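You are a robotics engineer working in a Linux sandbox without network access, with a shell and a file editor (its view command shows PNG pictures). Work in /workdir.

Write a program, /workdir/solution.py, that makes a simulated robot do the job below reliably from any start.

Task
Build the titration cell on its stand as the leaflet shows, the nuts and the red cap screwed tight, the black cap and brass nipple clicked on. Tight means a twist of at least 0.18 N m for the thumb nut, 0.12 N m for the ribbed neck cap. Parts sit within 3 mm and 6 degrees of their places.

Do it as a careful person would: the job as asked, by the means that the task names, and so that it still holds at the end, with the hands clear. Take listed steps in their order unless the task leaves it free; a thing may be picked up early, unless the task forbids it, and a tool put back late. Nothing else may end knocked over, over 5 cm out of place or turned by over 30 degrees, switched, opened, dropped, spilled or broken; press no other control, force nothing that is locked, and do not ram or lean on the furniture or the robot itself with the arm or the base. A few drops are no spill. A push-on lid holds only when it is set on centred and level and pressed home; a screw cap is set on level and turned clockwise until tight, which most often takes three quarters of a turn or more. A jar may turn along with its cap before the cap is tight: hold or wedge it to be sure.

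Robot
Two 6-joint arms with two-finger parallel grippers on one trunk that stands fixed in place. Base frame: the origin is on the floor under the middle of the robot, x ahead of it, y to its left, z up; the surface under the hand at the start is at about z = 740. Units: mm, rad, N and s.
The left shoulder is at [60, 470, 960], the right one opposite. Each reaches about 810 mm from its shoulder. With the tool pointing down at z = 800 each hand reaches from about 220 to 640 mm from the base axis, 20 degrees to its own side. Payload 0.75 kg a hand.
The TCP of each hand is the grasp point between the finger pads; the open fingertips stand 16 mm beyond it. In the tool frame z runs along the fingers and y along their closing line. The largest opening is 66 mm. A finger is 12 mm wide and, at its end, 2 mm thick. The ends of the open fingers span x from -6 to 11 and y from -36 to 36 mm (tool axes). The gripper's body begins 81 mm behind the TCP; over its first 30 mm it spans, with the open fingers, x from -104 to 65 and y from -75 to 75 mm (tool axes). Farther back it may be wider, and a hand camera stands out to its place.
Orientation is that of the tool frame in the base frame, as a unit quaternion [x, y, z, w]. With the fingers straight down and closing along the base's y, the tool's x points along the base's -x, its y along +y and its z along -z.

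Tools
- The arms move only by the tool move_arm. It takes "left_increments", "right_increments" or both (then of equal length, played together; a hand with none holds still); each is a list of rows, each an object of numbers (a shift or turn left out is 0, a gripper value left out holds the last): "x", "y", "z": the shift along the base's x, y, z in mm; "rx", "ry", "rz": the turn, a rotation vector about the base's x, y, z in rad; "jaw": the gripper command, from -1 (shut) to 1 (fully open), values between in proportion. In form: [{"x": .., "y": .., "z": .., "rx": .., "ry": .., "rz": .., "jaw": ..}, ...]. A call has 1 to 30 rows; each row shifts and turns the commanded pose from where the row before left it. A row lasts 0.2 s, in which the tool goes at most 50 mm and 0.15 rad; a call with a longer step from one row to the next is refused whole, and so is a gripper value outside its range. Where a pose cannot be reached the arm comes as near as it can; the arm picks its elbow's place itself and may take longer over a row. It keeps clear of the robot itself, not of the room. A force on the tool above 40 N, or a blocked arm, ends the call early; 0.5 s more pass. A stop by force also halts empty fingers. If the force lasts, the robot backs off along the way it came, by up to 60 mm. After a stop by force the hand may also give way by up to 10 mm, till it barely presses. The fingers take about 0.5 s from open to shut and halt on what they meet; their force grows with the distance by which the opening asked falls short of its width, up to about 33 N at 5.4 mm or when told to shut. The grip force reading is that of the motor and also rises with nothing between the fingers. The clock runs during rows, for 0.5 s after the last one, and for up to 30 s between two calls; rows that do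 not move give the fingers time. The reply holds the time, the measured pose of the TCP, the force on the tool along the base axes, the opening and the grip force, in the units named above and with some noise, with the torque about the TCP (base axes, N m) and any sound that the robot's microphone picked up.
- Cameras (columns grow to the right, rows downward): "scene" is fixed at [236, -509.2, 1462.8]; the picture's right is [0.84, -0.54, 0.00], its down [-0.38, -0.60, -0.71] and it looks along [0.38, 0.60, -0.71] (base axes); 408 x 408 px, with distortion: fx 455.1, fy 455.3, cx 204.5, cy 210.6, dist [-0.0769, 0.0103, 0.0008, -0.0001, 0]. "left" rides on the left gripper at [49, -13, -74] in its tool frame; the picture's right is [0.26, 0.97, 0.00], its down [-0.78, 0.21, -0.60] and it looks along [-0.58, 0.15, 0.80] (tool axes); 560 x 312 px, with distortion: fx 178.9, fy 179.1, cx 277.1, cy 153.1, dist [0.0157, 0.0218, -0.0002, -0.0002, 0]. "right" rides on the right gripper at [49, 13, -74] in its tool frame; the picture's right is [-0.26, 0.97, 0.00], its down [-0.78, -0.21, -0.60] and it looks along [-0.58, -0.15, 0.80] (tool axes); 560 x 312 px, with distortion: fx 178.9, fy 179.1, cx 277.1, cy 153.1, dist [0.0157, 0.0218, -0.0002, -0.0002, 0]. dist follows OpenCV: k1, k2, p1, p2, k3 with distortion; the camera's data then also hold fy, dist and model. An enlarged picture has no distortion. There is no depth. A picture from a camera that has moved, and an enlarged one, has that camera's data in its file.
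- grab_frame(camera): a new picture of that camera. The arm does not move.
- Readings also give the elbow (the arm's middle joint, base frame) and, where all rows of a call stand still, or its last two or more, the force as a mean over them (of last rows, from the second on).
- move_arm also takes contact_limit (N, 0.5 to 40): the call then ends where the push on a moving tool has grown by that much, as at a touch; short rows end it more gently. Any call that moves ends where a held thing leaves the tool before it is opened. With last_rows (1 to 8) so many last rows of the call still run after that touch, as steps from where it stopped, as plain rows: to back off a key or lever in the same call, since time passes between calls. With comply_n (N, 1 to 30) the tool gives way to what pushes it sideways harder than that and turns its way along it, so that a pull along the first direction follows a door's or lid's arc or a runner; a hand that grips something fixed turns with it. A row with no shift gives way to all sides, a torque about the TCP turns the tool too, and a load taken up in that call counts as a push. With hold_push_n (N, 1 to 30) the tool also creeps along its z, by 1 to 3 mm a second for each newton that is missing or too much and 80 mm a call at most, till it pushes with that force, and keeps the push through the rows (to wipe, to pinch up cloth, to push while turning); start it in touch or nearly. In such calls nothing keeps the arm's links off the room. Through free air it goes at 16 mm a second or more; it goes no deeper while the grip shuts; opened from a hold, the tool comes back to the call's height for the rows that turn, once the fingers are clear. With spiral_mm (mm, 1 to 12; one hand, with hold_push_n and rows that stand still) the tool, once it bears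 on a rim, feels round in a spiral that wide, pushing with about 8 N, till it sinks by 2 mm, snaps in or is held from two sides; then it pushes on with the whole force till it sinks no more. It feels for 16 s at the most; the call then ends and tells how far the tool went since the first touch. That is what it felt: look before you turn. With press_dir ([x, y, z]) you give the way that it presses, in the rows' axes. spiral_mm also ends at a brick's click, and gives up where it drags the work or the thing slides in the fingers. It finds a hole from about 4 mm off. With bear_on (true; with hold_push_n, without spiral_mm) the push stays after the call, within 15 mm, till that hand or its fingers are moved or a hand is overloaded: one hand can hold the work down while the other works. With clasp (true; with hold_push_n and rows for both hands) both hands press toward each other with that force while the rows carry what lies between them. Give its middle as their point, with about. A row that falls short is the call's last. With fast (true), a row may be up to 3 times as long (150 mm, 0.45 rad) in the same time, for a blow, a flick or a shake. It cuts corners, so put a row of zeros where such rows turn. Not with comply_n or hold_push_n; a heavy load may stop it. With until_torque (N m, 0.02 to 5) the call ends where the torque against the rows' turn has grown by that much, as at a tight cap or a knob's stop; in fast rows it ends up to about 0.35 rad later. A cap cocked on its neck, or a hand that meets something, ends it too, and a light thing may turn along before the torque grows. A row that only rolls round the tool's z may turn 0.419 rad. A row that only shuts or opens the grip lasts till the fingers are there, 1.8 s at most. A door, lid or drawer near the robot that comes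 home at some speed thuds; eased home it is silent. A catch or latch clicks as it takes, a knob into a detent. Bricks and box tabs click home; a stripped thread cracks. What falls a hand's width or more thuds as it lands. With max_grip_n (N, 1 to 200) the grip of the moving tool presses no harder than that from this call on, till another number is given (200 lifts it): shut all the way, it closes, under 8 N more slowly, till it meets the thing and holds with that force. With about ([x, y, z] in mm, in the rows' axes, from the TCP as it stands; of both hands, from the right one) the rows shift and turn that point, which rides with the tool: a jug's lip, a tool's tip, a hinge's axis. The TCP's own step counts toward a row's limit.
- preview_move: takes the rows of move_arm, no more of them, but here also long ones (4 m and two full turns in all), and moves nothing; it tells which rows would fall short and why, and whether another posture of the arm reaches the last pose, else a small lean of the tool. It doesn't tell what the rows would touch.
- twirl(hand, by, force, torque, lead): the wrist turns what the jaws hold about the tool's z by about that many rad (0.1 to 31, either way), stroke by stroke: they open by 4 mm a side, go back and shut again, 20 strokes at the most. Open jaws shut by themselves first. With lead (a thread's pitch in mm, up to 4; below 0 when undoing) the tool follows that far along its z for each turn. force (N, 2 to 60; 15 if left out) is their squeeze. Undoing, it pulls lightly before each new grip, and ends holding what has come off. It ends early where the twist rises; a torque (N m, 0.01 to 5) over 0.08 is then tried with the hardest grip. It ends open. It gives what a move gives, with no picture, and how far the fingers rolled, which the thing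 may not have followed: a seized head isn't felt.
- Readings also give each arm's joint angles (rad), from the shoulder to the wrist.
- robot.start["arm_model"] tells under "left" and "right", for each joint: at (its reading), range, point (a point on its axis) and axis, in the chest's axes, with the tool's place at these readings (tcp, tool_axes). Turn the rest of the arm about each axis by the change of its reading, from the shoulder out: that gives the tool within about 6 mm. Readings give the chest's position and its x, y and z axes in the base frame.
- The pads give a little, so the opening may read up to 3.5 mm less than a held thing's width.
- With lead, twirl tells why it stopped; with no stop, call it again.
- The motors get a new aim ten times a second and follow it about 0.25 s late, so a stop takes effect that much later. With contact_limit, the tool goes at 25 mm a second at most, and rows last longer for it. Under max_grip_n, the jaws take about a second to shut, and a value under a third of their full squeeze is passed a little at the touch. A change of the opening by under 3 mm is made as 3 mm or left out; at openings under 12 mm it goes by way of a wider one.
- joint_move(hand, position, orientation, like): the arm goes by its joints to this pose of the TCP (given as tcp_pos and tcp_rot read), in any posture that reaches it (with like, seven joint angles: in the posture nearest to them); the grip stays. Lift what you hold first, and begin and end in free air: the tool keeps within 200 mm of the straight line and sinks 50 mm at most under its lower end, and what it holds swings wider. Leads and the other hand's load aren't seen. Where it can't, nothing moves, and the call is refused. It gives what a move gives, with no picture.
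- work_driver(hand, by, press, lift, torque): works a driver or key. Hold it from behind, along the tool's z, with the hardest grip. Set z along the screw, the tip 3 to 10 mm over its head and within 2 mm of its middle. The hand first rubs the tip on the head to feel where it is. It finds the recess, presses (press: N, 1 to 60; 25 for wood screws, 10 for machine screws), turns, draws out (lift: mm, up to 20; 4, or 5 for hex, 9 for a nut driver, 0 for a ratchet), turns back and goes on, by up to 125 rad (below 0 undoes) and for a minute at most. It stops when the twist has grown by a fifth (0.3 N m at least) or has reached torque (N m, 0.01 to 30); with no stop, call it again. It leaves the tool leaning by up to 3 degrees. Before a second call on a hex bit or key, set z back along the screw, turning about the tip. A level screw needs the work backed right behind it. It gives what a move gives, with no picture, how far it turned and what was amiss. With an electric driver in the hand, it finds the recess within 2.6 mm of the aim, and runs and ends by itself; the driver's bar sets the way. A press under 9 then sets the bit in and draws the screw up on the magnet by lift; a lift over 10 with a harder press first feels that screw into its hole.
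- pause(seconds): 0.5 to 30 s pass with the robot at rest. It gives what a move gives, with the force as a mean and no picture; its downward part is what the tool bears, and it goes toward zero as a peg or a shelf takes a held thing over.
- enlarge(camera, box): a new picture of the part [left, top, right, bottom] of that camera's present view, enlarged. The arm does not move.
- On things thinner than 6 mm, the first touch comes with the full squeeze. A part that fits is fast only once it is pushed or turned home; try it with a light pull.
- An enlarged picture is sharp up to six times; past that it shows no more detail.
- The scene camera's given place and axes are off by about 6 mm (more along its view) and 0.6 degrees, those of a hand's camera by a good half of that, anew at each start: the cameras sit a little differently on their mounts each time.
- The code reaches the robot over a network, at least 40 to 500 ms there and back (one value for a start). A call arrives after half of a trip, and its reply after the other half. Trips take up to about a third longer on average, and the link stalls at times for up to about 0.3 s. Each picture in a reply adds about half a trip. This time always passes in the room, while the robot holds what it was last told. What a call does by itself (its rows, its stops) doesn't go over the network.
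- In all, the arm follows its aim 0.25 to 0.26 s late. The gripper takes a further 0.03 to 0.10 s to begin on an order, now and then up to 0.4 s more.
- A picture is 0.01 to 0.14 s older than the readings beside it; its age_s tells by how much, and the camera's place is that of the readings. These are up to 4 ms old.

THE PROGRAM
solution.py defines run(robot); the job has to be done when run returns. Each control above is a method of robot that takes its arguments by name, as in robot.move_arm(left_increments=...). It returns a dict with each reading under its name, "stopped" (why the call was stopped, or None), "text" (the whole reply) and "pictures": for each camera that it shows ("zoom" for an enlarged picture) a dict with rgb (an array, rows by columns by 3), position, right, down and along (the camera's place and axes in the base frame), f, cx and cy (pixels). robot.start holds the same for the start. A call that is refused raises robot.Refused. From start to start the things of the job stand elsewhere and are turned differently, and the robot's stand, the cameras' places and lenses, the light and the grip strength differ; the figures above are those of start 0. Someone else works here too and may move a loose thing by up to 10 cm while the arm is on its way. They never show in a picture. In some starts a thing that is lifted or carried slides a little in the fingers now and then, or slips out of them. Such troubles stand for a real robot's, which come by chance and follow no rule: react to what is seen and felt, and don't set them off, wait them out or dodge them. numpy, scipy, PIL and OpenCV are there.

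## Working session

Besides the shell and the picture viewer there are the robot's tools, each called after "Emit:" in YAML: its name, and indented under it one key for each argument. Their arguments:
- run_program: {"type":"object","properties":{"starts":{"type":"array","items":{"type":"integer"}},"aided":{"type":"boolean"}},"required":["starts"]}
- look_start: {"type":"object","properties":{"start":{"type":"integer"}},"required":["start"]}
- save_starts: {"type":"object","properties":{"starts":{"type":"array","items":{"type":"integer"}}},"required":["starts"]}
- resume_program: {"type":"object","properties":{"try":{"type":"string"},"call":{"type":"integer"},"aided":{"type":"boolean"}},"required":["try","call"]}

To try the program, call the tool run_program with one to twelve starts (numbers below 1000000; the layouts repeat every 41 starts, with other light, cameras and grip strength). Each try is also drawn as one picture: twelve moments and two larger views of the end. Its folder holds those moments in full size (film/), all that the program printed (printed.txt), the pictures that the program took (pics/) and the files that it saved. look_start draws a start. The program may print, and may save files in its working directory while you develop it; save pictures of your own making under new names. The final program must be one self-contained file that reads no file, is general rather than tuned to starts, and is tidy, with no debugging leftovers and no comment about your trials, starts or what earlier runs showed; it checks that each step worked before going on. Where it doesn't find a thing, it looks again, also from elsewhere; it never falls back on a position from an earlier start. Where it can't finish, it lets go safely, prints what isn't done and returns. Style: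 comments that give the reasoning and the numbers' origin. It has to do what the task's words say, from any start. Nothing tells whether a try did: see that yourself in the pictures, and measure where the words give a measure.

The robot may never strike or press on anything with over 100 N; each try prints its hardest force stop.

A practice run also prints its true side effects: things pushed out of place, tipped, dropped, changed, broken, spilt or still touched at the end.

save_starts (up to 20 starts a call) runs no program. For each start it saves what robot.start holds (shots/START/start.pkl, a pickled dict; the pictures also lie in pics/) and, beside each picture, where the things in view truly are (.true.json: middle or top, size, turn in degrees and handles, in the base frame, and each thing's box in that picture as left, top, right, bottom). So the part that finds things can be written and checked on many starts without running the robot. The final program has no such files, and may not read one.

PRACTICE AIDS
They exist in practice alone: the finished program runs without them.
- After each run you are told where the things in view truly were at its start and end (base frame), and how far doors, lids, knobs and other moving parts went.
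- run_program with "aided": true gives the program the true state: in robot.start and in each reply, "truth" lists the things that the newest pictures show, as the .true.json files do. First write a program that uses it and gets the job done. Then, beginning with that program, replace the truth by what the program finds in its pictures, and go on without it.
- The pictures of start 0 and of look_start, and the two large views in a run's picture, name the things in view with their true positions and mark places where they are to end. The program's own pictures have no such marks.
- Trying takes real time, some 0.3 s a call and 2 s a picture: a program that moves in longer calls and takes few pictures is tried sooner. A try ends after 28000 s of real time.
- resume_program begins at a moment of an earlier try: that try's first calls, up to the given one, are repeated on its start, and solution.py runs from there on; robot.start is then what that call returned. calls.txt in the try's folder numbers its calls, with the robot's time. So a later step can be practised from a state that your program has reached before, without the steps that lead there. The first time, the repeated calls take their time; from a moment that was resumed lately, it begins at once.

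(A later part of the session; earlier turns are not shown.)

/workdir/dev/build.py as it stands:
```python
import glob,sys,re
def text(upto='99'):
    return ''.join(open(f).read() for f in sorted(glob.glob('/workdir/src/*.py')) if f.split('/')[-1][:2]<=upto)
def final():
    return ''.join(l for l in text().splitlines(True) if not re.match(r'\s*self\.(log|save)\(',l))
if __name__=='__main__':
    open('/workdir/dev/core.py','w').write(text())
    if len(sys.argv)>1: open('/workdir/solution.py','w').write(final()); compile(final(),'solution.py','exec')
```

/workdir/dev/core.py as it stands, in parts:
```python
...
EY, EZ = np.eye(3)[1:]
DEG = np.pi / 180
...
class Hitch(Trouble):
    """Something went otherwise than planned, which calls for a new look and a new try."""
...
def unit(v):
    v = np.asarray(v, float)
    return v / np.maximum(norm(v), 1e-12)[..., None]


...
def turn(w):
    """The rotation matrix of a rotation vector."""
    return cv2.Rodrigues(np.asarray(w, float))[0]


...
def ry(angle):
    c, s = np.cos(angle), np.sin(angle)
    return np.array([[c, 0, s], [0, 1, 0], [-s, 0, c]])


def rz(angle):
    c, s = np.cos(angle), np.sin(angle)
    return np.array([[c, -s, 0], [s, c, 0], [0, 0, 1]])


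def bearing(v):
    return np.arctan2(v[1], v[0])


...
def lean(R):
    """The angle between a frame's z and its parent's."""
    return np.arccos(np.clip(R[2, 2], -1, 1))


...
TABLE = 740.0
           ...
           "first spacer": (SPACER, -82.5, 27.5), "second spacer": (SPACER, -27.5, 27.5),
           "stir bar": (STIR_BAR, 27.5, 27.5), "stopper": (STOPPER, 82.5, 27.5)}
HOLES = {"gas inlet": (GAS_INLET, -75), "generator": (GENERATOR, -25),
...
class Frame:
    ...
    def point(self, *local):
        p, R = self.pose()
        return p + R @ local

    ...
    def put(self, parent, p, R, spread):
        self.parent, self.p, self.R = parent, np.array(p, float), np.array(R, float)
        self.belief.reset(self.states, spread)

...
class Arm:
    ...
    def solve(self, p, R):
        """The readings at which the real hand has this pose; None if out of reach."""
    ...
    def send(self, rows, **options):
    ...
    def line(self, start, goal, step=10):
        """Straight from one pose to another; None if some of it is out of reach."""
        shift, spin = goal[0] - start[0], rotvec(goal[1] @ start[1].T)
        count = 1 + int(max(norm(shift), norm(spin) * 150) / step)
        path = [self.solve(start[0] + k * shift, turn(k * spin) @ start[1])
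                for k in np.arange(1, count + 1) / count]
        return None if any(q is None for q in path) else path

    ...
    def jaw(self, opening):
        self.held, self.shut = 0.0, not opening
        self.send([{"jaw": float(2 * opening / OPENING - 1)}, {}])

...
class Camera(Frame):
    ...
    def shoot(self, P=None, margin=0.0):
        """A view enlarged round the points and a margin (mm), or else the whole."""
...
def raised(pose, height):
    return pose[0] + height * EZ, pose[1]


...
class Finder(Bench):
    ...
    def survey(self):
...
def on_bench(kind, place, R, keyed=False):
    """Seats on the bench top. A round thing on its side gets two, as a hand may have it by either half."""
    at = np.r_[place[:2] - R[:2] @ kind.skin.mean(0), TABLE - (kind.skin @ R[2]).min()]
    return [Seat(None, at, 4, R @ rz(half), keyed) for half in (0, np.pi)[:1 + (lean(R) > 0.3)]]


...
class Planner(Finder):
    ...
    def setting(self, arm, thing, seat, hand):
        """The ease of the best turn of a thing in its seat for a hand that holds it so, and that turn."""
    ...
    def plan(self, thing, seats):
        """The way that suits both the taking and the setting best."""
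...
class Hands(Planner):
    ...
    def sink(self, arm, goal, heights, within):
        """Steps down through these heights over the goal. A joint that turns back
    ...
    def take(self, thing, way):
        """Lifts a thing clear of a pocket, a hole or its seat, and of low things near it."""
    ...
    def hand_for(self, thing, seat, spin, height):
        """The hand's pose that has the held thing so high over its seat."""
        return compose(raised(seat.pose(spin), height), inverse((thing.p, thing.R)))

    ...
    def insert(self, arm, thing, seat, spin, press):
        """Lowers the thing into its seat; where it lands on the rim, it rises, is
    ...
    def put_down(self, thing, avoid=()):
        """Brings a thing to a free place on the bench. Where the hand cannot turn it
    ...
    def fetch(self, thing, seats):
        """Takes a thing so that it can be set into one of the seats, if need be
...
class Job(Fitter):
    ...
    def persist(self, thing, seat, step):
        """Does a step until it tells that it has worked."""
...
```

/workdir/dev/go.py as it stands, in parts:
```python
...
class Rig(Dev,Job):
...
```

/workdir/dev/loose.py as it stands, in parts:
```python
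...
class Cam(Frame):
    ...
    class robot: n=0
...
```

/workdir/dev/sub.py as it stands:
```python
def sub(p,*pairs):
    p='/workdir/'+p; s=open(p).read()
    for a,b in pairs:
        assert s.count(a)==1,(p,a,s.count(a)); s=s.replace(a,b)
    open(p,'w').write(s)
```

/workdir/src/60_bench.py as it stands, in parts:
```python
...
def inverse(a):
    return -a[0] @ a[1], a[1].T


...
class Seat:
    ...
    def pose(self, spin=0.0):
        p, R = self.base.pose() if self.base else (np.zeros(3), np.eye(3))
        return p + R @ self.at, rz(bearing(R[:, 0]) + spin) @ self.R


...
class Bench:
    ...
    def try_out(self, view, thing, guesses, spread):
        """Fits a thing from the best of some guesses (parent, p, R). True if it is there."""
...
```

```bash
cd /workdir; cat src/30_belief.py | sed -n 1,136p; sed -n 1,212p src/70_find.py; grep -n -A12 "def truth" dev/kin.py
```

```text
# ----------------------------------------------------------------------------
# What is known, and how well. One Kalman filter holds the errors of the arms'
# readings, of the cameras' mounts and of the place of every thing, so that
# each picture both finds things and calibrates the robot.
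# ----------------------------------------------------------------------------

class Belief:
    def __init__(self):
        self.cov = np.zeros((0, 0))
        self.owners = []

    def enlist(self, owner, spread):
        first = len(self.cov)
        owner.belief, owner.states = self, slice(first, first + len(spread))
        self.cov = np.pad(self.cov, (0, len(spread)))
        self.owners.append(owner)
        self.reset(owner.states, spread)

    def reset(self, states, spread):
        self.fade(states, 0.0, spread)

    def fade(self, states, keep, spread):
        """Keeps a share of what is known of these states; the rest is new chance."""
        self.cov[states] *= keep
        self.cov[:, states] *= keep
        self.cov[states, states] += (1 - keep ** 2) * np.diag(np.square(spread))

    def update(self, A, prior, found, information):
        """The quantities A x, whose covariance was `prior`, came out as
        `found` in a fit that added this much information."""
        gain = np.linalg.solve(prior, A @ self.cov).T
        after = np.linalg.inv(np.linalg.inv(prior) + information)
        change = gain @ found
        self.cov -= gain @ (prior - after) @ gain.T
        self.cov = (self.cov + self.cov.T) / 2
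        for owner in self.owners:
            owner.absorb(change[owner.states])


class Frame:
    """A pose in a parent's axes; its six states are a shift and a turn."""

    def __init__(self, belief, parent, p, R, spread):
        self.parent, self.p, self.R = parent, np.array(p, float), np.array(R, float)
        belief.enlist(self, spread)

    def base(self):
        return self.parent.pose() if self.parent else (np.zeros(3), np.eye(3))

    def pose(self):
        p, R = self.base()
        return p + R @ self.p, R @ self.R

    def point(self, *local):
        p, R = self.pose()
        return p + R @ local

    def jacobian(self, about):
        """How the states shift the point `about` of this frame, and turn it."""
        J = self.parent.jacobian(about) if self.parent else np.zeros((6, len(self.belief.cov)))
        p, R = self.base()
        J[:, self.states] += twist_map(p + R @ self.p, R, about)
        return J

    def absorb(self, change):
        self.p, self.R = self.p + change[:3], turn(change[3:]) @ self.R

    def put(self, parent, p, R, spread):
        self.parent, self.p, self.R = parent, np.array(p, float), np.array(R, float)
        self.belief.reset(self.states, spread)

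    def hand_to(self, parent, spread):
        """Stays where it is, but goes with another parent from now on."""
        (p, R), (p0, R0) = self.pose(), parent.pose()
        self.put(parent, (p - p0) @ R0, R0.T @ R, spread)

    def loosen(self, spread):
        self.belief.cov[self.states, self.states] += np.diag(np.square(spread))

    def supports(self):
        """Itself, what it rests on, and so on down to the bench."""
        return [self] + (self.parent.supports() if self.parent else [])

    def rides_on(self, other):
        return self is other or (self.parent is not None and self.parent.rides_on(other))


class Body:
    """Solids at a pose."""

    def __init__(self, solids, p, R):
        self.solids, self.p, self.R = solids, p, R
        self.corners = np.vstack([s.corners for s in solids]) @ R.T + p
        low, high = self.corners.min(0), self.corners.max(0)
        self.middle, self.size = (low + high) / 2, norm(high - low) / 2

    def moved(self, twist, about):
        W = turn(twist[3:])
        return Body(self.solids, about + W @ (self.p - about) + twist[:3], W @ self.R)

    def local(self, P):
        return (P - self.p) @ self.R

    def edges(self, eye, step):
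        found = [s.edges(self.local(eye), step) for s in self.solids if s.drawn]
        P, T, N = (np.vstack(a) @ self.R.T for a in zip(*found))
        return P + self.p, T, N

    def hides(self, eye, P):
        hidden = np.zeros(len(P), bool)
        near = np.flatnonzero(norm(np.cross(unit(P - eye), self.middle - eye)) < self.size)
        for solid in self.solids if len(near) else ():
            hidden[near] |= solid.hides(self.local(eye), self.local(P[near]))
        return hidden

    def clearance(self, P, far):
        """The least distance to the points, or `far` if that is less."""
        Q = self.local(P[norm(P - self.middle) < self.size + far])
        for solid in self.solids if len(Q) else ():
            near = ((Q > solid.corners.min(0) - far) & (Q < solid.corners.max(0) + far)).all(1)
            if near.any():
                far = min(far, solid.distance(Q[near]).min())
        return far


class Thing(Frame):
    """A thing of the job. Its home is the pocket or hole that it comes from, if any."""

    def __init__(self, belief, name, kind, home):
        super().__init__(belief, None, np.zeros(3), np.eye(3), np.zeros(6))
        self.name, self.kind, self.home = name, kind, home

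    def body(self):
        return Body(self.kind.solids, *self.pose())


# ----------------------------------------------------------------------------
# Finding things whose place is not known.
# ----------------------------------------------------------------------------

# How well one view tells the pose of a thing that is propped up on another.
PROPPED_SPREAD = [5, 5, 6, 0.12, 0.12, 0.08]
# A pose, and the share of a thing's outline that lies on edges there.
Match = collections.namedtuple("Match", "share pose")
NO_MATCH = Match(0.0, None)


def better(*matches):
    return max(matches, key=lambda match: match.share)


def is_propped(kind, R):
    return all(abs(lean(R) - lean(rest)) > 0.01 for rest in kind.rests())


def lying_spread(kind, R):
    """How well the place of a thing is known that has been found or set down."""
    if is_propped(kind, R):
        return PROPPED_SPREAD
    on_side = abs(R[2, 2]) < 0.7
    return [2.5, 2.5, 0.05 + 0.4 * on_side, 0.03 * on_side, 0.03 * on_side, 0.02 * kind.keyed + 0.1 * on_side]


class Finder(Bench):
    # A thing in full view shows edges along 0.5 to 0.75 of its outline;
    # laid on some other thing, the outline gets 0.4 at most.
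    SURE, LIKELY, MAYBE = 0.6, 0.45, 0.3
    # Points whose views, about 200 by 350 mm each, cover the bench with overlap.
    GRID = [np.array([x, y, TABLE + 10]) for i, y in enumerate((400, 220, 40, -70, -220))
            for x in (380, 520, 660)[::(-1) ** i]]

    def overlook(self, target, margin=105, arm=None, swung=0.0, tilt=0.15, roll=0.0, distance=330):
        """Views from high above, as steep as the arm's reach allows: one, or none."""
        arm = arm or (self.left if target[1] > 0 else self.right)
        camera, tilts = arm.camera, np.r_[np.arange(tilt, 1.0, 0.15), np.arange(tilt, -0.5, -0.15)[1:]]
        with contextlib.suppress(Hitch):
            self.park(arm.other)
            room = Room(self, arm)
            for tilt in tilts:
                R = tool(bearing(target - arm.shoulder) + swung, tilt, roll)
                q = arm.solve(target - R @ (camera.p + camera.R @ SIGHT * distance), R)
                if arm.strain(q) < 4 and room.left(q, OPENING) >= 22:
                    self.go(arm, q, OPENING)
                    return [camera.shoot(target[None], margin)]
        return []

    def taken(self, kind, pose, depth):
        """True if a thing could not lie there: so deep within another, or where one like it is."""
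        surface, middle = kind.skin @ pose[1].T + pose[0], Body(kind.solids, *pose).middle
        return any(t.body().clearance(surface, 0) < -depth or t.kind is kind and norm(t.body().middle - middle) < 15
                   for t in self.things)

    def borrowed(self, view, body):
        """The share of an outline that runs within 1.5 mm of those of known things, where edges prove nothing."""
        sight = unit(body.middle - view.eye)
        near = [b for b in (t.body() for t in self.things)
                if norm(np.cross(b.middle - view.eye, sight)) < b.size + body.size]
        own, *known = [view.project(view.outline(b, [o for o in near if o is not b])[0]) for b in [body] + near]
        apart = norm(own[:, None] - np.vstack([own[:0], *known])).min(1, initial=np.inf)
        return (apart < max(1.5 * view.scale(), 4)).sum() / (len(own) + 1)

    def settle(self, thing, family, view, p, R, propped=False):
        """How well the thing, and what stands in it, can be made to fit from this guess."""
        thing.put(None, p, R, PROPPED_SPREAD if propped else [4, 4, 1, 0.01, 0.01, 0.04])
        fit = Fit(view, family, self.blockers(view, family)).run(1)
        whole = sum(len(view.outline(body, [], -np.inf)[0]) for body in fit.bodies)
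        found = fit.bodies[0].moved(fit.twist[:6], fit.bodies[0].middle)
        share = fit.support @ fit.count / (fit.count.sum() + 0.4 * (whole - fit.count.sum()))
        if share > self.MAYBE:
            lent = self.borrowed(view, found)
            self.log("   settle", thing.name, share, lent, found.p)
            share -= 0.35 * lent
        match = Match(share, (np.r_[found.p[:2], p[2]], turn(EZ * fit.twist[5]) @ R))
        if propped:
            # With more freedom an outline fits better by chance, too.
            match = Match(share - 0.04, (found.p, found.R))
        return NO_MATCH if self.taken(thing.kind, match.pose, 6 if propped else 3) else match

    def match(self, thing, family, view, pixel, floor, rests, propped):
        """The best match of the thing, resting on the floor in one of these ways, with its patch near the pixel."""
        kind, guesses = thing.kind, []
        patch, reach = kind.patch[:3], (6 + 0.5 * kind.patch[3]) * view.scale()
        for rest in rests:
            # A turn by one step moves the outline by 7 px, the width of an edge in the maps.
            size = norm((kind.skin - patch) @ rest[:2].T).max() * view.scale()
            turns = int(2 * np.pi * size / 7) if kind.keyed or abs(rest[2, 2]) < 0.99 else 1
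            height = floor - ((kind.skin - patch) @ rest[2]).min()
            for R in (rz(2 * np.pi * i / turns) @ rest for i in range(turns)):
                P, T = view.outline(Body(kind.solids, view.hit(pixel, height) - R @ patch, R), [], -reach)
                for score, shift in view.shifts(P, T, reach, 1) if len(P) > 7 else ():
                    guesses.append((score * len(P) ** 0.5, view.hit(pixel + shift, height) - R @ patch, R))
        best, tried = NO_MATCH, []
        for _, p, R in sorted(guesses, key=lambda guess: -guess[0]):
            if (len(tried) < 3 + 3 * propped and all(abs(R - other).max() > 0.15 for other in tried)
                    and not self.taken(kind, (p, R), 10)):
                tried.append(R)
                best = better(best, self.settle(thing, family, view, p, R, propped))
        if kind.keyed and best.share > self.MAYBE:
            # The two ends of the tray, the rack or the head differ only by what stands on them.
            best = better(best, self.settle(thing, family, view, best.pose[0], best.pose[1] @ rz(np.pi), propped))
        return best

    def pick_out(self, thing, family, views, fallen, done=()):
        """The best match among the likeliest patches of some views, leaving out the places that are done."""
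        kind, best = thing.kind, NO_MATCH
        shelves = [(t.body(), solid) for t in self.things for solid in t.kind.solids
                   if fallen and isinstance(solid, Block) and lean(t.pose()[1]) < 0.1]
        blobs = [(view, strength, pixel, floor) for view in views for strength, pixel, floor in
                 view.blobs(kind.colour, kind.patch[3], self.blockers(view, family), shelves)
                 if all(norm(view.hit(pixel, body.middle[2]) - body.middle) > body.size for body in done)]
        blobs.sort(key=lambda blob: -blob[1])
        tries = [(blob, [np.eye(3)], False) for blob in blobs[:6]]
        if fallen:
            tries = [(blob, kind.rests(), False) for blob in blobs[:10]]
            tries += [(blob, kind.leans(), True) for blob in blobs[:3 if kind.colour else 0]]
        for (view, _, pixel, floor), rests, propped in tries:
            best = better(best, self.match(thing, family, view, pixel, floor, rests, propped))
            self.log("  blob", thing.name, _, views.index(view), propped, best.share, best.pose and best.pose[0], best.pose and lean(best.pose[1]) / DEG)
            if best.share > self.SURE:
                break
        return best

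    def sift(self, thing, family, views, fallen, done):
        """The best of up to three matches in some views. A look from nearer tells a true
        match from a chance one; the places looked at so are added to those that are done."""
        best = NO_MATCH
        for _ in range(3):
            match = self.pick_out(thing, family, views, fallen, done)
            if match.share <= self.MAYBE or (match.share >= self.SURE and not fallen):
                return better(best, match)
            body = Body(thing.kind.solids, *match.pose)
            done.append(body)
            for view in self.overlook(body.middle, body.size + 15, tilt=0.3, distance=200 + body.size):
                again = self.settle(thing, family, view, *match.pose, is_propped(thing.kind, match.pose[1]))
                match = better(again, self.pick_out(thing, family, [view], fallen))
            self.log("  near", thing.name, match.share, match.pose and match.pose[0])
            best = better(best, match)
            if best.share > self.SURE:
                break
        return best

    def find(self, thing, views=(), fallen=False):
        """Looks in the given views, then round its last place and on over the whole
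        bench, and then all over again from other sides. What has fallen may lie on
        any of its sides, and on other things, so that chance matches come out higher.
        Once the whole bench has shown nothing better, a fainter match will do."""
        family, last = self.family(thing), np.r_[thing.pose()[0][:2], TABLE + 10]
        self.things = [t for t in self.things if t not in family]
        points, best = [last] + sorted(self.GRID, key=lambda point: norm(point - last)), NO_MATCH
        for swung, tilt, enough in ((0, 0.15, self.LIKELY + 0.1 * fallen), (0.6, 0.45, 0.41), (-0.6, 0.45, 0.37)):
            fresh, done = (self.overlook(point, 115, swung=swung, tilt=tilt) for point in points), []
            for some in itertools.chain([views], fresh):
                best = better(best, self.sift(thing, family, some, fallen, done))
                self.log("find", thing.name, best.share, best.pose and best.pose[0])
                if best.share > enough:
                    thing.put(None, *best.pose, lying_spread(thing.kind, best.pose[1]))
                    self.things += family
                    if fallen:
                        body = thing.body()
                        for view in self.overlook(body.middle, body.size + 15, None, 0.6, 0.6, 0, 200 + body.size):
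                            self.fit(view, thing)
                    return
            views = ()
        raise Trouble("the %s is nowhere to be seen" % thing.name)

    def calibrate(self, stand):
        """Finds each arm's errors by looking at the stand from unlike postures."""
        stand.loosen([25, 25, 0, 0, 0, 0.06])
        for arm in self.arms:
            seen = 0
            # The first views are fitted far from the truth; they are taken again at the end.
            for tilt, swung, roll in ((0.1, 0, 0), (0.7, -0.4, 0.5), (0.6, 0.4, -0.6), (0.3, 0.3, 1.2),
                                      (0.4, -0.3, -1.2), (0.75, 0, 0), (0.1, 0, 0)):
                for view in self.overlook(stand.point(0, 0, 60), 95, arm, swung, tilt, roll, 290):
                    seen += self.fit(view, stand)
            if seen < 4:
                raise Trouble("the %s hand's camera does not make out the stand" % arm.side)

    def find_leaflet(self):
        """It leans by 30 degrees at the far end of the hands' reach, and only has to
        be kept clear of. Its panels look alike, so the fit is begun at several places."""
        leaflet = self.add("leaflet", LEAFLET)
        guesses = [(None, (720, y, TABLE + 3), ry(30 * DEG)) for y in range(-40, 260, 35)]
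        for tilt, arm in itertools.product((0.9, 0.7, 0.5), self.arms):
            for view in self.overlook(np.array([760, 130, 850.0]), 280, arm, tilt=tilt, distance=480):
                if self.try_out(view, leaflet, guesses, [15, 12, 2, 0.005, 0.01, 0.04]):
                    self.log("leaflet", leaflet.p)
                    self.things.append(leaflet)
                    return

    def survey(self):
        stand = self.add("stand", STAND)
        self.find(stand)
        # Its two long sides are alike but for the label, which faces the worker.
        if stand.R[0, 1] < 0:
            stand.R = stand.R @ rz(np.pi)
        self.calibrate(stand)
        self.find_leaflet()
        tray, rack = self.add("tray", TRAY), self.add("rack", RACK)
        for name, (kind, x, y) in POCKETS.items():
            self.add(name, kind, Seat(tray, (x, y, 4 - kind.foot), 6))
        for name, (kind, x) in HOLES.items():
            self.add(name, kind, Seat(rack, (x, 0, RACK.top), -kind.foot))
        views = [view for point in self.GRID for view in self.overlook(point)]
        for thing in [tray, rack] + [self.add(name, kind) for name, kind in LOOSE.items()]:
            self.find(thing, views)
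110:def truth(r):
111-    T={}
112-    for t in r.start['truth']: T.setdefault(t['name'],[]).append(t)
113-    return T
114-
115-def viewpose(arm,P,tilt,dist,daz=0.,roll=0.,off=-0.5):
116-    """TCP pose from which the hand camera sees P at dist, off (tan) above the picture's middle"""
117-    P=np.array(P,float); az=np.arctan2(*(P-arm.S)[1::-1])+daz; R=tool(az,tilt,roll); s=arm.s
118-    C=np.array([[-0.2567*s,0.9665,0],[-0.7752,-0.2059*s,-0.5973],[-0.5773,-0.1533*s,0.802]])
119-    d=C.T@np.array([0,off,1.]); d/=np.linalg.norm(d)
120-    return P-R@(np.array([49,13*s,-73.7])+d*dist),R
121-def view(arm,P,tilt,dist,rad,daz=0.,roll=0.,off=-0.5,wide=False):
122-    p,R=viewpose(arm,P,tilt,dist,daz,roll,off)
```

```bash
cd /workdir; cat > dev/bardrop.py <<'E'
from go import *
def cycles(robot,variants,count):
    g=Rig(Log(robot)); g.flaws=[]
    g.survey(); bar=g.named['stir bar']; kind=bar.kind
    g.persist(bar,None,lambda: g.put_down(bar) or True)
    place=bar.point(0,0,12.5); out=open('drops.txt','w')
    for i in range(count):
        v=variants[i%len(variants)]
        def cycle():
            R=rz(bearing(bar.pose()[1][:,2]))@ry(np.pi/2)
            seats=on_bench(kind,place,R,True)
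            way=g.plan(bar,seats); g.take(bar,way); arm,seat=way.arm,way.seat
            spin=g.setting(arm,bar,seat,inverse((bar.p,bar.R)))[1]
            goal=g.hand_for(bar,seat,spin,v.get('h',36))
            if v.get('tilt'):
                c=goal[0]+goal[1]@[3.5,0,8]; W=turn(goal[1][:,1]*v['tilt']*DEG); goal=(c+W@(goal[0]-c),W@goal[1])
            g.sink(arm,goal,(12,4,0),9)
            if v.get('light'):
                arm.send([{'jaw':-1.},{},{}],max_grip_n=v['light'])
            gap=arm.gap; p0=bar.point(0,0,12.5); R0=bar.pose()[1]; ax=unit(R0[:,2]*[1,1,0]); tx=arm.pose()[1][:,0]
            ax=ax*np.sign(ax@tx)
            arm.held,arm.shut=0.,False
            arm.send([{'jaw':float(2*v.get('open',12.9)/66-1)},{}],**({'max_grip_n':200} if v.get('light') and not v.get('slow') else {}))
            if v.get('slow'): arm.send([{}],max_grip_n=200)
            Rl=rz(bearing(R0[:,2]))@ry(np.pi/2); q=np.r_[p0[:2],TABLE+4.45]
            bar.put(None,q-Rl[:,2]*12.5,Rl,[3,3,0.3,0.02,0.02,0.1])
            arm.jaw(30)
            view=arm.camera.shoot(q[None],35)
            guesses=[(None,q+d*ax-(rz(a)@Rl)[:,2]*12.5,rz(a)@Rl) for d in (0,-4,4,-8,8,-12,12,-18,18) for a in (0,.25,-.25)]
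            ok=g.try_out(view,bar,guesses,[3,3,0.3,0.02,0.02,0.15])
            d=bar.point(0,0,12.5)-q
            print(v['name'],int(bool(ok)),gap,round(d@ax,1),round(d@np.cross(EZ,ax),1),round(np.arcsin(bar.pose()[1][:,2]@np.cross(EZ,ax))/DEG,1),round(lean(-arm.pose()[1])/DEG),g.robot.n,file=out,flush=True)
            if not ok: raise Hitch('lost')
            return True
        try: g.persist(bar,None,cycle)
        except Trouble as e: print(e); break
E
cat > solution.py <<'E'
import sys; sys.path.insert(0,'/workdir/dev')
from bardrop import *
def run(robot): cycles(robot,[dict(name='A'),dict(name='B',light=3),dict(name='C',tilt=5)],60)
E
grep -n -A22 "def try_out" src/60_bench.py; python3 dev/build.py
```

```text
211:    def try_out(self, view, thing, guesses, spread):
212-        """Fits a thing from the best of some guesses (parent, p, R). True if it is there."""
213-        def merit(guess):
214-            thing.put(*guess, spread)
215-            fit = Fit(view, [thing], self.blockers(view, [thing])).run(2)
216-            # By chance, an outline lies on some edge along about a third of its length.
217-            return (fit.support[0] - 0.35) * fit.count[0]
218-
219-        view.refresh()
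220-        thing.put(*max(guesses, key=merit), spread)
221-        return self.fit(view, thing, least=0.48)
```

Emit:
run_program:
  starts: [205,206,207,208]

```text
start 205: the program ran to its end; ended at 1010 s after 692 calls; force stops 0; side effects: none; picture: runs/074_start205/film.png
truly, at the start (base frame, mm): cell stand middle [466.0, 80.0, 813.0], turned -92.0 degrees; cell cup middle [625.0, 138.0, 777.0], turned -81.0 degrees; cell gasket middle [417.0, 219.0, 745.0], turned -93.0 degrees; cell head middle [358.0, 355.0, 754.0], turned -86.0 degrees; spacer middle [514.0, -58.0, 784.0], turned -90.0 degrees; spacer middle [514.0, -113.0, 784.0], turned -90.0 degrees; small stir bar middle [514.0, -168.0, 756.0], turned -90.0 degrees; joint sleeve middle [459.0, -58.0, 754.0], turned -90.0 degrees; joint sleeve middle [459.0, -113.0, 754.0], turned -90.0 degrees; joint sleeve middle [459.0, -168.0, 754.0], turned -90.0 degrees; septum plug middle [460.0, -223.0, 751.0], turned -90.0 degrees; generator electrode middle [653.0, -80.0, 806.0], turned -90.0 degrees; indicator electrode middle [653.0, -180.0, 810.0], turned -90.0 degrees; gas inlet middle [653.0, -30.0, 807.0], turned -90.0 degrees; bead tube middle [653.0, -130.0, 848.0], turned -90.0 degrees; vent stopper middle [515.0, -223.0, 754.0], turned -90.0 degrees
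truly, at the end (base frame, mm): cell stand middle [466.0, 80.0, 813.0], turned -92.0 degrees; cell cup middle [625.0, 138.0, 777.0], turned -81.0 degrees; cell gasket middle [417.0, 219.0, 745.0], turned -93.0 degrees; cell head middle [358.0, 355.0, 754.0], turned -86.0 degrees; spacer middle [513.0, -58.0, 784.0], turned -90.0 degrees; spacer middle [513.0, -113.0, 784.0], turned -90.0 degrees; small stir bar middle [399.0, -230.0, 744.0], turned 16.0 degrees; joint sleeve middle [458.0, -58.0, 754.0], turned -90.0 degrees; joint sleeve middle [458.0, -113.0, 754.0], turned -90.0 degrees; joint sleeve middle [458.0, -168.0, 754.0], turned -90.0 degrees; septum plug middle [458.0, -223.0, 751.0], turned -90.0 degrees; generator electrode middle [653.0, -80.0, 806.0], turned -90.0 degrees; indicator electrode middle [653.0, -180.0, 810.0], turned -90.0 degrees; gas inlet middle [653.0, -30.0, 807.0], turned -90.0 degrees; bead tube middle [653.0, -130.0, 848.0], turned -90.0 degrees; vent stopper middle [514.0, -223.0, 754.0], turned -90.0 degrees
the stir bar does not come right: lost

start 206: the program crashed; ended at 308 s after 170 calls; force stops 0; side effects: none; picture: runs/074_start206/film.png
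truly, at the start (base frame, mm): cell stand middle [447.0, 98.0, 813.0], turned -92.0 degrees; cell cup middle [583.0, 144.0, 777.0], turned -68.0 degrees; cell gasket middle [412.0, 250.0, 745.0], turned -103.0 degrees; cell head middle [463.0, 417.0, 754.0], turned -85.0 degrees; spacer middle [475.0, -70.0, 784.0], turned -107.0 degrees; spacer middle [460.0, -123.0, 784.0], turned -107.0 degrees; small stir bar middle [444.0, -176.0, 756.0], turned -107.0 degrees; joint sleeve middle [422.0, -55.0, 754.0], turned -107.0 degrees; joint sleeve middle [407.0, -108.0, 754.0], turned -107.0 degrees; joint sleeve middle [391.0, -160.0, 754.0], turned -107.0 degrees; septum plug middle [376.0, -213.0, 751.0], turned -107.0 degrees; generator electrode middle [644.0, -132.0, 806.0], turned -105.0 degrees; indicator electrode middle [618.0, -228.0, 810.0], turned -105.0 degrees; gas inlet middle [657.0, -84.0, 807.0], turned -105.0 degrees; bead tube middle [631.0, -180.0, 848.0], turned -105.0 degrees; vent stopper middle [428.0, -229.0, 754.0], turned -107.0 degrees
truly, at the end (base frame, mm): cell stand middle [447.0, 98.0, 813.0], turned -92.0 degrees; cell cup middle [583.0, 144.0, 777.0], turned -68.0 degrees; cell gasket middle [412.0, 250.0, 745.0], turned -103.0 degrees; cell head middle [463.0, 417.0, 754.0], turned -85.0 degrees; spacer middle [475.0, -70.0, 784.0], turned -107.0 degrees; spacer middle [459.0, -123.0, 784.0], turned -107.0 degrees; small stir bar middle [469.0, -185.0, 744.0], turned 179.0 degrees; joint sleeve middle [422.0, -55.0, 754.0], turned -107.0 degrees; joint sleeve middle [407.0, -107.0, 754.0], turned -107.0 degrees; joint sleeve middle [391.0, -160.0, 754.0], turned -107.0 degrees; septum plug middle [375.0, -213.0, 751.0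], turned -107.0 degrees; generator electrode middle [644.0, -132.0, 806.0], turned -105.0 degrees; indicator electrode middle [618.0, -228.0, 810.0], turned -105.0 degrees; gas inlet middle [657.0, -84.0, 807.0], turned -105.0 degrees; bead tube middle [631.0, -180.0, 848.0], turned -105.0 degrees; vent stopper middle [427.0, -228.0, 754.0], turned -107.0 degrees
Traceback (most recent call last):
  File "solution.py", line 3, in run
    def run(robot): cycles(robot,[dict(name='A'),dict(name='B',light=3),dict(name='C',tilt=5)],60)
                    ~~~~~~^^^^^^^^^^^^^^^^^^^^^^^^^^^^^^^^^^^^^^^^^^^^^^^^^^^^^^^^^^^^^^^^^^^^^^^^
  File "/workdir/dev/bardrop.py", line 35, in cycles
    try: g.persist(bar,None,cycle)
         ~~~~~~~~~^^^^^^^^^^^^^^^^
  File "/workdir/dev/core.py", line 2111, in persist
    if step():
       ~~~~^^
  File "/workdir/dev/bardrop.py", line 13, in cycle
    spin=g.setting(arm,bar,seat,inverse((bar.p,bar.R)))[1]
         ~~~~~~~~~^^^^^^^^^^^^^^^^^^^^^^^^^^^^^^^^^^^^^
  File "/workdir/dev/core.py", line 1592, in setting
    room = Room(self, arm, skip=[thing], alone=True, berth=0 if seat.base else 12)
                                                                ^^^^^^^^^
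AttributeError: 'NoneType' object has no attribute 'base'

start 207: the program crashed; ended at 589 s after 309 calls; force stops 0; side effects: none; picture: runs/074_start207/film.png
truly, at the start (base frame, mm): cell stand middle [524.0, 77.0, 813.0], turned -78.0 degrees; cell cup middle [625.0, 241.0, 777.0], turned -68.0 degrees; cell gasket middle [369.0, 151.0, 745.0], turned -77.0 degrees; cell head middle [458.0, 390.0, 754.0], turned -64.0 degrees; spacer middle [443.0, -90.0, 784.0], turned -63.0 degrees; spacer middle [468.0, -139.0, 784.0], turned -63.0 degrees; small stir bar middle [493.0, -188.0, 756.0], turned -63.0 degrees; joint sleeve middle [394.0, -115.0, 754.0], turned -63.0 degrees; joint sleeve middle [419.0, -164.0, 754.0], turned -63.0 degrees; joint sleeve middle [444.0, -213.0, 754.0], turned -63.0 degrees; septum plug middle [469.0, -262.0, 751.0], turned -63.0 degrees; generator electrode middle [638.0, -130.0, 806.0], turned -75.0 degrees; indicator electrode middle [663.0, -227.0, 810.0], turned -75.0 degrees; gas inlet middle [626.0, -82.0, 807.0], turned -75.0 degrees; bead tube middle [651.0, -179.0, 848.0], turned -75.0 degrees; vent stopper middle [518.0, -237.0, 754.0], turned -63.0 degrees
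truly, at the end (base frame, mm): cell stand middle [524.0, 77.0, 813.0], turned -78.0 degrees; cell cup middle [625.0, 241.0, 777.0], turned -68.0 degrees; cell gasket middle [369.0, 151.0, 745.0], turned -77.0 degrees; cell head middle [458.0, 390.0, 754.0], turned -64.0 degrees; spacer middle [443.0, -91.0, 784.0], turned -64.0 degrees; spacer middle [467.0, -140.0, 784.0], turned -64.0 degrees; small stir bar middle [281.0, -246.0, 744.0], turned -21.0 degrees; joint sleeve middle [394.0, -115.0, 754.0], turned -64.0 degrees; joint sleeve middle [418.0, -164.0, 754.0], turned -64.0 degrees; joint sleeve middle [443.0, -214.0, 754.0], turned -64.0 degrees; septum plug middle [467.0, -263.0, 751.0], turned -64.0 degrees; generator electrode middle [638.0, -130.0, 806.0], turned -75.0 degrees; indicator electrode middle [663.0, -227.0, 810.0], turned -75.0 degrees; gas inlet middle [626.0, -82.0, 807.0], turned -75.0 degrees; bead tube middle [651.0, -179.0, 848.0], turned -75.0 degrees; vent stopper middle [516.0, -238.0, 754.0], turned -64.0 degrees
Traceback (most recent call last):
  File "solution.py", line 3, in run
    def run(robot): cycles(robot,[dict(name='A'),dict(name='B',light=3),dict(name='C',tilt=5)],60)
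                    ~~~~~~^^^^^^^^^^^^^^^^^^^^^^^^^^^^^^^^^^^^^^^^^^^^^^^^^^^^^^^^^^^^^^^^^^^^^^^^
  File "/workdir/dev/bardrop.py", line 35, in cycles
    try: g.persist(bar,None,cycle)
         ~~~~~~~~~^^^^^^^^^^^^^^^^
  File "/workdir/dev/core.py", line 2111, in persist
    if step():
       ~~~~^^
  File "/workdir/dev/bardrop.py", line 13, in cycle
    spin=g.setting(arm,bar,seat,inverse((bar.p,bar.R)))[1]
         ~~~~~~~~~^^^^^^^^^^^^^^^^^^^^^^^^^^^^^^^^^^^^^
  File "/workdir/dev/core.py", line 1592, in setting
    room = Room(self, arm, skip=[thing], alone=True, berth=0 if seat.base else 12)
                                                                ^^^^^^^^^
AttributeError: 'NoneType' object has no attribute 'base'

start 208: the program crashed; ended at 882 s after 469 calls; force stops 0; side effects: none; picture: runs/074_start208/film.png
truly, at the start (base frame, mm): cell stand middle [468.0, 82.0, 813.0], turned -81.0 degrees; cell cup middle [644.0, 215.0, 777.0], turned -90.0 degrees; cell gasket middle [484.0, 230.0, 745.0], turned -86.0 degrees; cell head middle [483.0, 368.0, 754.0], turned -92.0 degrees; spacer middle [444.0, -84.0, 784.0], turned -55.0 degrees; spacer middle [476.0, -129.0, 784.0], turned -55.0 degrees; small stir bar middle [508.0, -174.0, 756.0], turned -55.0 degrees; joint sleeve middle [400.0, -116.0, 754.0], turned -55.0 degrees; joint sleeve middle [431.0, -161.0, 754.0], turned -55.0 degrees; joint sleeve middle [463.0, -206.0, 754.0], turned -55.0 degrees; septum plug middle [495.0, -251.0, 751.0], turned -55.0 degrees; generator electrode middle [652.0, -124.0, 806.0], turned -98.0 degrees; indicator electrode middle [639.0, -223.0, 810.0], turned -98.0 degrees; gas inlet middle [659.0, -74.0, 807.0], turned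 -98.0 degrees; bead tube middle [645.0, -173.0, 848.0], turned -98.0 degrees; vent stopper middle [540.0, -219.0, 754.0], turned -55.0 degrees
truly, at the end (base frame, mm): cell stand middle [468.0, 82.0, 813.0], turned -81.0 degrees; cell cup middle [644.0, 215.0, 777.0], turned -90.0 degrees; cell gasket middle [484.0, 230.0, 745.0], turned -86.0 degrees; cell head middle [483.0, 368.0, 754.0], turned -92.0 degrees; spacer middle [444.0, -84.0, 784.0], turned -55.0 degrees; spacer middle [476.0, -129.0, 784.0], turned -55.0 degrees; small stir bar middle [286.0, -288.0, 744.0], turned -34.0 degrees; joint sleeve middle [400.0, -116.0, 754.0], turned -55.0 degrees; joint sleeve middle [431.0, -161.0, 754.0], turned -55.0 degrees; joint sleeve middle [463.0, -206.0, 754.0], turned -55.0 degrees; septum plug middle [495.0, -251.0, 751.0], turned -55.0 degrees; generator electrode middle [652.0, -124.0, 806.0], turned -98.0 degrees; indicator electrode middle [639.0, -223.0, 810.0], turned -98.0 degrees; gas inlet middle [659.0, -74.0, 807.0], turned -98.0 degrees; bead tube middle [645.0, -173.0, 848.0], turned -98.0 degrees; vent stopper middle [540.0, -219.0, 754.0], turned -55.0 degrees
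Traceback (most recent call last):
  File "solution.py", line 3, in run
    def run(robot): cycles(robot,[dict(name='A'),dict(name='B',light=3),dict(name='C',tilt=5)],60)
                    ~~~~~~^^^^^^^^^^^^^^^^^^^^^^^^^^^^^^^^^^^^^^^^^^^^^^^^^^^^^^^^^^^^^^^^^^^^^^^^
  File "/workdir/dev/bardrop.py", line 35, in cycles
    try: g.persist(bar,None,cycle)
         ~~~~~~~~~^^^^^^^^^^^^^^^^
  File "/workdir/dev/core.py", line 2111, in persist
    if step():
       ~~~~^^
  File "/workdir/dev/bardrop.py", line 13, in cycle
    spin=g.setting(arm,bar,seat,inverse((bar.p,bar.R)))[1]
         ~~~~~~~~~^^^^^^^^^^^^^^^^^^^^^^^^^^^^^^^^^^^^^
  File "/workdir/dev/core.py", line 1592, in setting
    room = Room(self, arm, skip=[thing], alone=True, berth=0 if seat.base else 12)
                                                                ^^^^^^^^^
AttributeError: 'NoneType' object has no attribute 'base'
```

```bash
cd /workdir; for s in 205 206 207 208; do echo == $s; cat runs/074_start$s/drops.txt; done
```

```text
== 205
A 1 7.0 -2.8 -0.3 0.6 1 119
B 1 8.0 1.0 -0.4 0.1 0 137
C 0 7.0 18.0 -0.0 14.3 5 153
C 0 7.0 18.0 0.0 -14.3 6 180
C 0 7.0 18.0 -0.0 -0.0 5 207
C 0 7.0 18.0 0.0 -0.0 5 233
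C 0 7.0 18.0 0.0 0.0 6 260
C 0 7.0 18.0 -0.0 0.0 5 286
C 1 7.0 13.1 -0.5 -2.9 6 313
A 1 7.0 1.5 -1.3 -0.0 1 330
B 1 8.0 0.0 0.0 0.1 0 348
C 0 7.0 18.0 0.0 14.3 5 365
C 0 7.0 18.0 -0.0 -14.3 5 392
C 0 7.0 18.0 0.0 0.0 6 423
C 1 7.0 10.7 -4.9 5.7 5 450
A 1 7.0 0.4 0.2 -0.8 0 467
B 1 8.0 -0.7 0.4 -0.5 0 484
C 0 7.0 18.0 0.0 0.0 5 501
C 0 7.0 18.0 -0.0 14.3 15 527
C 0 7.0 -18.0 -0.0 -14.3 5 554
C 0 7.0 18.0 0.0 0.0 5 581
C 0 7.0 18.0 0.0 -0.0 5 608
C 0 7.0 -18.0 0.0 -14.3 40 634
C 0 7.0 18.0 -0.0 -0.0 5 661
C 0 7.0 18.0 -0.0 0.0 5 692
== 206
A 1 7.3 -2.5 -1.8 -0.0 20 117
B 1 7.8 1.9 -0.2 -0.4 20 134
C 0 7.0 18.0 0.0 14.3 15 156
== 207
A 1 7.0 2.4 -1.3 0.2 0 118
B 1 8.1 -0.8 0.2 -0.3 0 136
C 0 7.0 -18.0 0.0 -0.0 5 152
C 0 7.0 18.0 0.0 -14.3 6 180
C 0 7.0 -18.0 0.0 14.3 6 207
== 208
A 1 7.0 1.3 1.0 -0.2 0 120
B 1 8.0 -0.9 1.2 -0.1 0 138
C 0 7.0 -18.0 -0.0 14.3 6 155
C 0 7.0 -18.0 0.0 0.0 6 182
C 0 7.0 18.0 0.0 14.3 6 208
C 0 7.0 -12.0 0.0 14.3 6 235
C 0 7.0 18.0 -0.0 -0.0 6 261
C 0 7.0 -18.0 0.0 14.3 5 288
```

```bash
cd /workdir; python3 - <<'E'
import sys; sys.path.insert(0,'dev')
from sub import sub
sub('dev/bardrop.py',
("""    for i in range(count):
        v=variants[i%len(variants)]
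        def cycle():
""","""    todo=itertools.cycle(variants); R=rz(bearing(bar.pose()[1][:,2]))@ry(np.pi/2)
    for i in range(count):
        def cycle():
            v=next(todo)
"""),
("""            R=rz(bearing(bar.pose()[1][:,2]))@ry(np.pi/2)
            seats=on_bench(kind,place,R,True)
            way=g.plan(bar,seats); g.take(bar,way); arm,seat=way.arm,way.seat
""","""            seats=on_bench(kind,place,R,True)+on_bench(kind,place,rz(np.pi)@R,True)
            way=g.fetch(bar,seats); arm,seat=way.arm,way.seat
"""),
("""    g.persist(bar,None,lambda: g.put_down(bar) or True)
    place=bar.point(0,0,12.5); out""","""    g.persist(bar,None,lambda: g.put_down(bar) or True)
    place=bar.point(0,0,12.5); g.log('place',place); out"""),
("""            g.sink(arm,goal,(12,4,0),9)
""","""            g.go(arm,arm.solve(*raised(goal,20))); g.sink(arm,goal,(12,4,0),9)
"""),
("""ax=ax*np.sign(ax@tx)
""","""pitch=np.arcsin(R0[2,2]*np.sign(ax@tx))/DEG; ax=ax*np.sign(ax@tx)
"""),
("print(v['name'],int(bool(ok)),gap,","print(v['name'],round(pitch,1),int(bool(ok)),gap,"),
)
E
cat > solution.py <<'E'
import sys; sys.path.insert(0,'/workdir/dev')
from bardrop import *
def run(robot): cycles(robot,[dict(name=n,tilt=t,light=l) for t in (0,1,-1,0,2,-2,0,1.5,-1.5,3) for n,l in (('A',0),('B',3))],50)
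E
```

```text
(no output)
```

Emit:
run_program:
  starts: [205,207,208]

```text
start 205: the program ran to its end; ended at 1456 s after 1237 calls; force stops 0; side effects: none; picture: runs/075_start205/film.png
truly, at the start (base frame, mm): cell stand middle [466.0, 80.0, 813.0], turned -92.0 degrees; cell cup middle [625.0, 138.0, 777.0], turned -81.0 degrees; cell gasket middle [417.0, 219.0, 745.0], turned -93.0 degrees; cell head middle [358.0, 355.0, 754.0], turned -86.0 degrees; spacer middle [514.0, -58.0, 784.0], turned -90.0 degrees; spacer middle [514.0, -113.0, 784.0], turned -90.0 degrees; small stir bar middle [514.0, -168.0, 756.0], turned -90.0 degrees; joint sleeve middle [459.0, -58.0, 754.0], turned -90.0 degrees; joint sleeve middle [459.0, -113.0, 754.0], turned -90.0 degrees; joint sleeve middle [459.0, -168.0, 754.0], turned -90.0 degrees; septum plug middle [460.0, -223.0, 751.0], turned -90.0 degrees; generator electrode middle [653.0, -80.0, 806.0], turned -90.0 degrees; indicator electrode middle [653.0, -180.0, 810.0], turned -90.0 degrees; gas inlet middle [653.0, -30.0, 807.0], turned -90.0 degrees; bead tube middle [653.0, -130.0, 848.0], turned -90.0 degrees; vent stopper middle [515.0, -223.0, 754.0], turned -90.0 degrees
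truly, at the end (base frame, mm): cell stand middle [466.0, 80.0, 813.0], turned -92.0 degrees; cell cup middle [625.0, 138.0, 777.0], turned -81.0 degrees; cell gasket middle [417.0, 219.0, 745.0], turned -93.0 degrees; cell head middle [358.0, 355.0, 754.0], turned -86.0 degrees; spacer middle [514.0, -58.0, 784.0], turned -90.0 degrees; spacer middle [514.0, -113.0, 784.0], turned -90.0 degrees; small stir bar middle [363.0, -131.0, 744.0], turned -154.0 degrees; joint sleeve middle [459.0, -58.0, 754.0], turned -90.0 degrees; joint sleeve middle [459.0, -113.0, 754.0], turned -90.0 degrees; joint sleeve middle [459.0, -168.0, 754.0], turned -90.0 degrees; septum plug middle [459.0, -223.0, 751.0], turned -90.0 degrees; generator electrode middle [653.0, -80.0, 806.0], turned -90.0 degrees; indicator electrode middle [653.0, -180.0, 810.0], turned -90.0 degrees; gas inlet middle [653.0, -30.0, 807.0], turned -90.0 degrees; bead tube middle [653.0, -130.0, 848.0], turned -90.0 degrees; vent stopper middle [514.0, -223.0, 754.0], turned -90.0 degrees

start 207: the program ran to its end; ended at 1479 s after 1184 calls; force stops 0; side effects: none; picture: runs/075_start207/film.png
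truly, at the start (base frame, mm): cell stand middle [524.0, 77.0, 813.0], turned -78.0 degrees; cell cup middle [625.0, 241.0, 777.0], turned -68.0 degrees; cell gasket middle [369.0, 151.0, 745.0], turned -77.0 degrees; cell head middle [458.0, 390.0, 754.0], turned -64.0 degrees; spacer middle [443.0, -90.0, 784.0], turned -63.0 degrees; spacer middle [468.0, -139.0, 784.0], turned -63.0 degrees; small stir bar middle [493.0, -188.0, 756.0], turned -63.0 degrees; joint sleeve middle [394.0, -115.0, 754.0], turned -63.0 degrees; joint sleeve middle [419.0, -164.0, 754.0], turned -63.0 degrees; joint sleeve middle [444.0, -213.0, 754.0], turned -63.0 degrees; septum plug middle [469.0, -262.0, 751.0], turned -63.0 degrees; generator electrode middle [638.0, -130.0, 806.0], turned -75.0 degrees; indicator electrode middle [663.0, -227.0, 810.0], turned -75.0 degrees; gas inlet middle [626.0, -82.0, 807.0], turned -75.0 degrees; bead tube middle [651.0, -179.0, 848.0], turned -75.0 degrees; vent stopper middle [518.0, -237.0, 754.0], turned -63.0 degrees
truly, at the end (base frame, mm): cell stand middle [524.0, 77.0, 813.0], turned -78.0 degrees; cell cup middle [625.0, 241.0, 777.0], turned -68.0 degrees; cell gasket middle [369.0, 151.0, 745.0], turned -77.0 degrees; cell head middle [458.0, 390.0, 754.0], turned -64.0 degrees; spacer middle [443.0, -90.0, 784.0], turned -63.0 degrees; spacer middle [468.0, -139.0, 784.0], turned -63.0 degrees; small stir bar middle [312.0, -175.0, 744.0], turned 152.0 degrees; joint sleeve middle [394.0, -115.0, 754.0], turned -63.0 degrees; joint sleeve middle [419.0, -164.0, 754.0], turned -63.0 degrees; joint sleeve middle [444.0, -213.0, 754.0], turned -63.0 degrees; septum plug middle [469.0, -262.0, 751.0], turned -63.0 degrees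; generator electrode middle [638.0, -130.0, 806.0], turned -75.0 degrees; indicator electrode middle [663.0, -227.0, 810.0], turned -75.0 degrees; gas inlet middle [626.0, -82.0, 807.0], turned -75.0 degrees; bead tube middle [651.0, -179.0, 848.0], turned -75.0 degrees; vent stopper middle [518.0, -237.0, 754.0], turned -63.0 degrees

start 208: the program ran to its end; ended at 1432 s after 1212 calls; force stops 0; side effects: none; picture: runs/075_start208/film.png
truly, at the start (base frame, mm): cell stand middle [468.0, 82.0, 813.0], turned -81.0 degrees; cell cup middle [644.0, 215.0, 777.0], turned -90.0 degrees; cell gasket middle [484.0, 230.0, 745.0], turned -86.0 degrees; cell head middle [483.0, 368.0, 754.0], turned -92.0 degrees; spacer middle [444.0, -84.0, 784.0], turned -55.0 degrees; spacer middle [476.0, -129.0, 784.0], turned -55.0 degrees; small stir bar middle [508.0, -174.0, 756.0], turned -55.0 degrees; joint sleeve middle [400.0, -116.0, 754.0], turned -55.0 degrees; joint sleeve middle [431.0, -161.0, 754.0], turned -55.0 degrees; joint sleeve middle [463.0, -206.0, 754.0], turned -55.0 degrees; septum plug middle [495.0, -251.0, 751.0], turned -55.0 degrees; generator electrode middle [652.0, -124.0, 806.0], turned -98.0 degrees; indicator electrode middle [639.0, -223.0, 810.0], turned -98.0 degrees; gas inlet middle [659.0, -74.0, 807.0], turned -98.0 degrees; bead tube middle [645.0, -173.0, 848.0], turned -98.0 degrees; vent stopper middle [540.0, -219.0, 754.0], turned -55.0 degrees
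truly, at the end (base frame, mm): cell stand middle [468.0, 82.0, 813.0], turned -81.0 degrees; cell cup middle [644.0, 215.0, 777.0], turned -90.0 degrees; cell gasket middle [484.0, 230.0, 745.0], turned -86.0 degrees; cell head middle [483.0, 368.0, 754.0], turned -92.0 degrees; spacer middle [445.0, -84.0, 784.0], turned -54.0 degrees; spacer middle [477.0, -129.0, 784.0], turned -54.0 degrees; small stir bar middle [329.0, -195.0, 744.0], turned -17.0 degrees; joint sleeve middle [400.0, -116.0, 754.0], turned -54.0 degrees; joint sleeve middle [432.0, -161.0, 754.0], turned -54.0 degrees; joint sleeve middle [464.0, -206.0, 754.0], turned -54.0 degrees; septum plug middle [496.0, -250.0, 751.0], turned -54.0 degrees; generator electrode middle [652.0, -124.0, 806.0], turned -98.0 degrees; indicator electrode middle [639.0, -223.0, 810.0], turned -98.0 degrees; gas inlet middle [659.0, -74.0, 807.0], turned -98.0 degrees; bead tube middle [645.0, -173.0, 848.0], turned -98.0 degrees; vent stopper middle [541.0, -218.0, 754.0], turned -54.0 degrees
```

```bash
cd /workdir; cat > dev/dropplot.py <<'E'
import sys,glob,numpy as np,cv2
rows=[]
for k,f in enumerate(sorted(glob.glob('/workdir/runs/%s_*/drops.txt'%sys.argv[1]))):
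    rows+=[(k,l.split()[0],*map(float,l.split()[1:])) for l in open(f)]
names=sorted({r[1] for r in rows}); W=520
im=np.full((480,W*len(names),3),255,np.uint8)
for j,n in enumerate(names):
    X=lambda t:int(j*W+W/2+t*60); Y=lambda d:int(240-d*12)
    for t in range(-4,5): cv2.line(im,(X(t),0),(X(t),480),(220,220,220)); cv2.putText(im,str(t),(X(t),475),0,.4,(0,0,0))
    for d in (-10,-3,0,3,10): cv2.line(im,(j*W,Y(d)),(j*W+W,Y(d)),(200,200,200)); cv2.putText(im,str(d),(j*W,Y(d)),0,.4,(0,0,0))
    cv2.putText(im,n,(j*W+30,20),0,.7,(0,0,0),2)
    for r in rows:
        if r[1]==n: cv2.circle(im,(X(r[2]),Y(r[5])),4,[(255,0,0),(0,150,0),(0,0,255),(0,150,150),(150,0,150),(0,0,0)][r[0]%6],-1 if r[3] else 1)
cv2.imwrite('/tmp/m.png',im)
for n in names:
    a=np.array([r[2:] for r in rows if r[1]==n]); print(n,len(a),'lost',int((a[:,1]==0).sum()),'|along| pct',np.percentile(abs(a[:,3]),[50,80,95,100]).round(1),'|across|',np.percentile(abs(a[:,4]),[50,80,95,100]).round(1),'gap',a[:,2].mean().round(1))
E
python3 dev/dropplot.py 075
```

```text
A 87 lost 7 |along| pct [ 1.4  8.8 18.  21.2] |across| [ 0.6  1.1  5.2 14.6] gap 7.0
B 83 lost 13 |along| pct [ 1.5 11.5 18.  28.4] |across| [ 0.5  0.9  1.5 12.1] gap 8.0
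```

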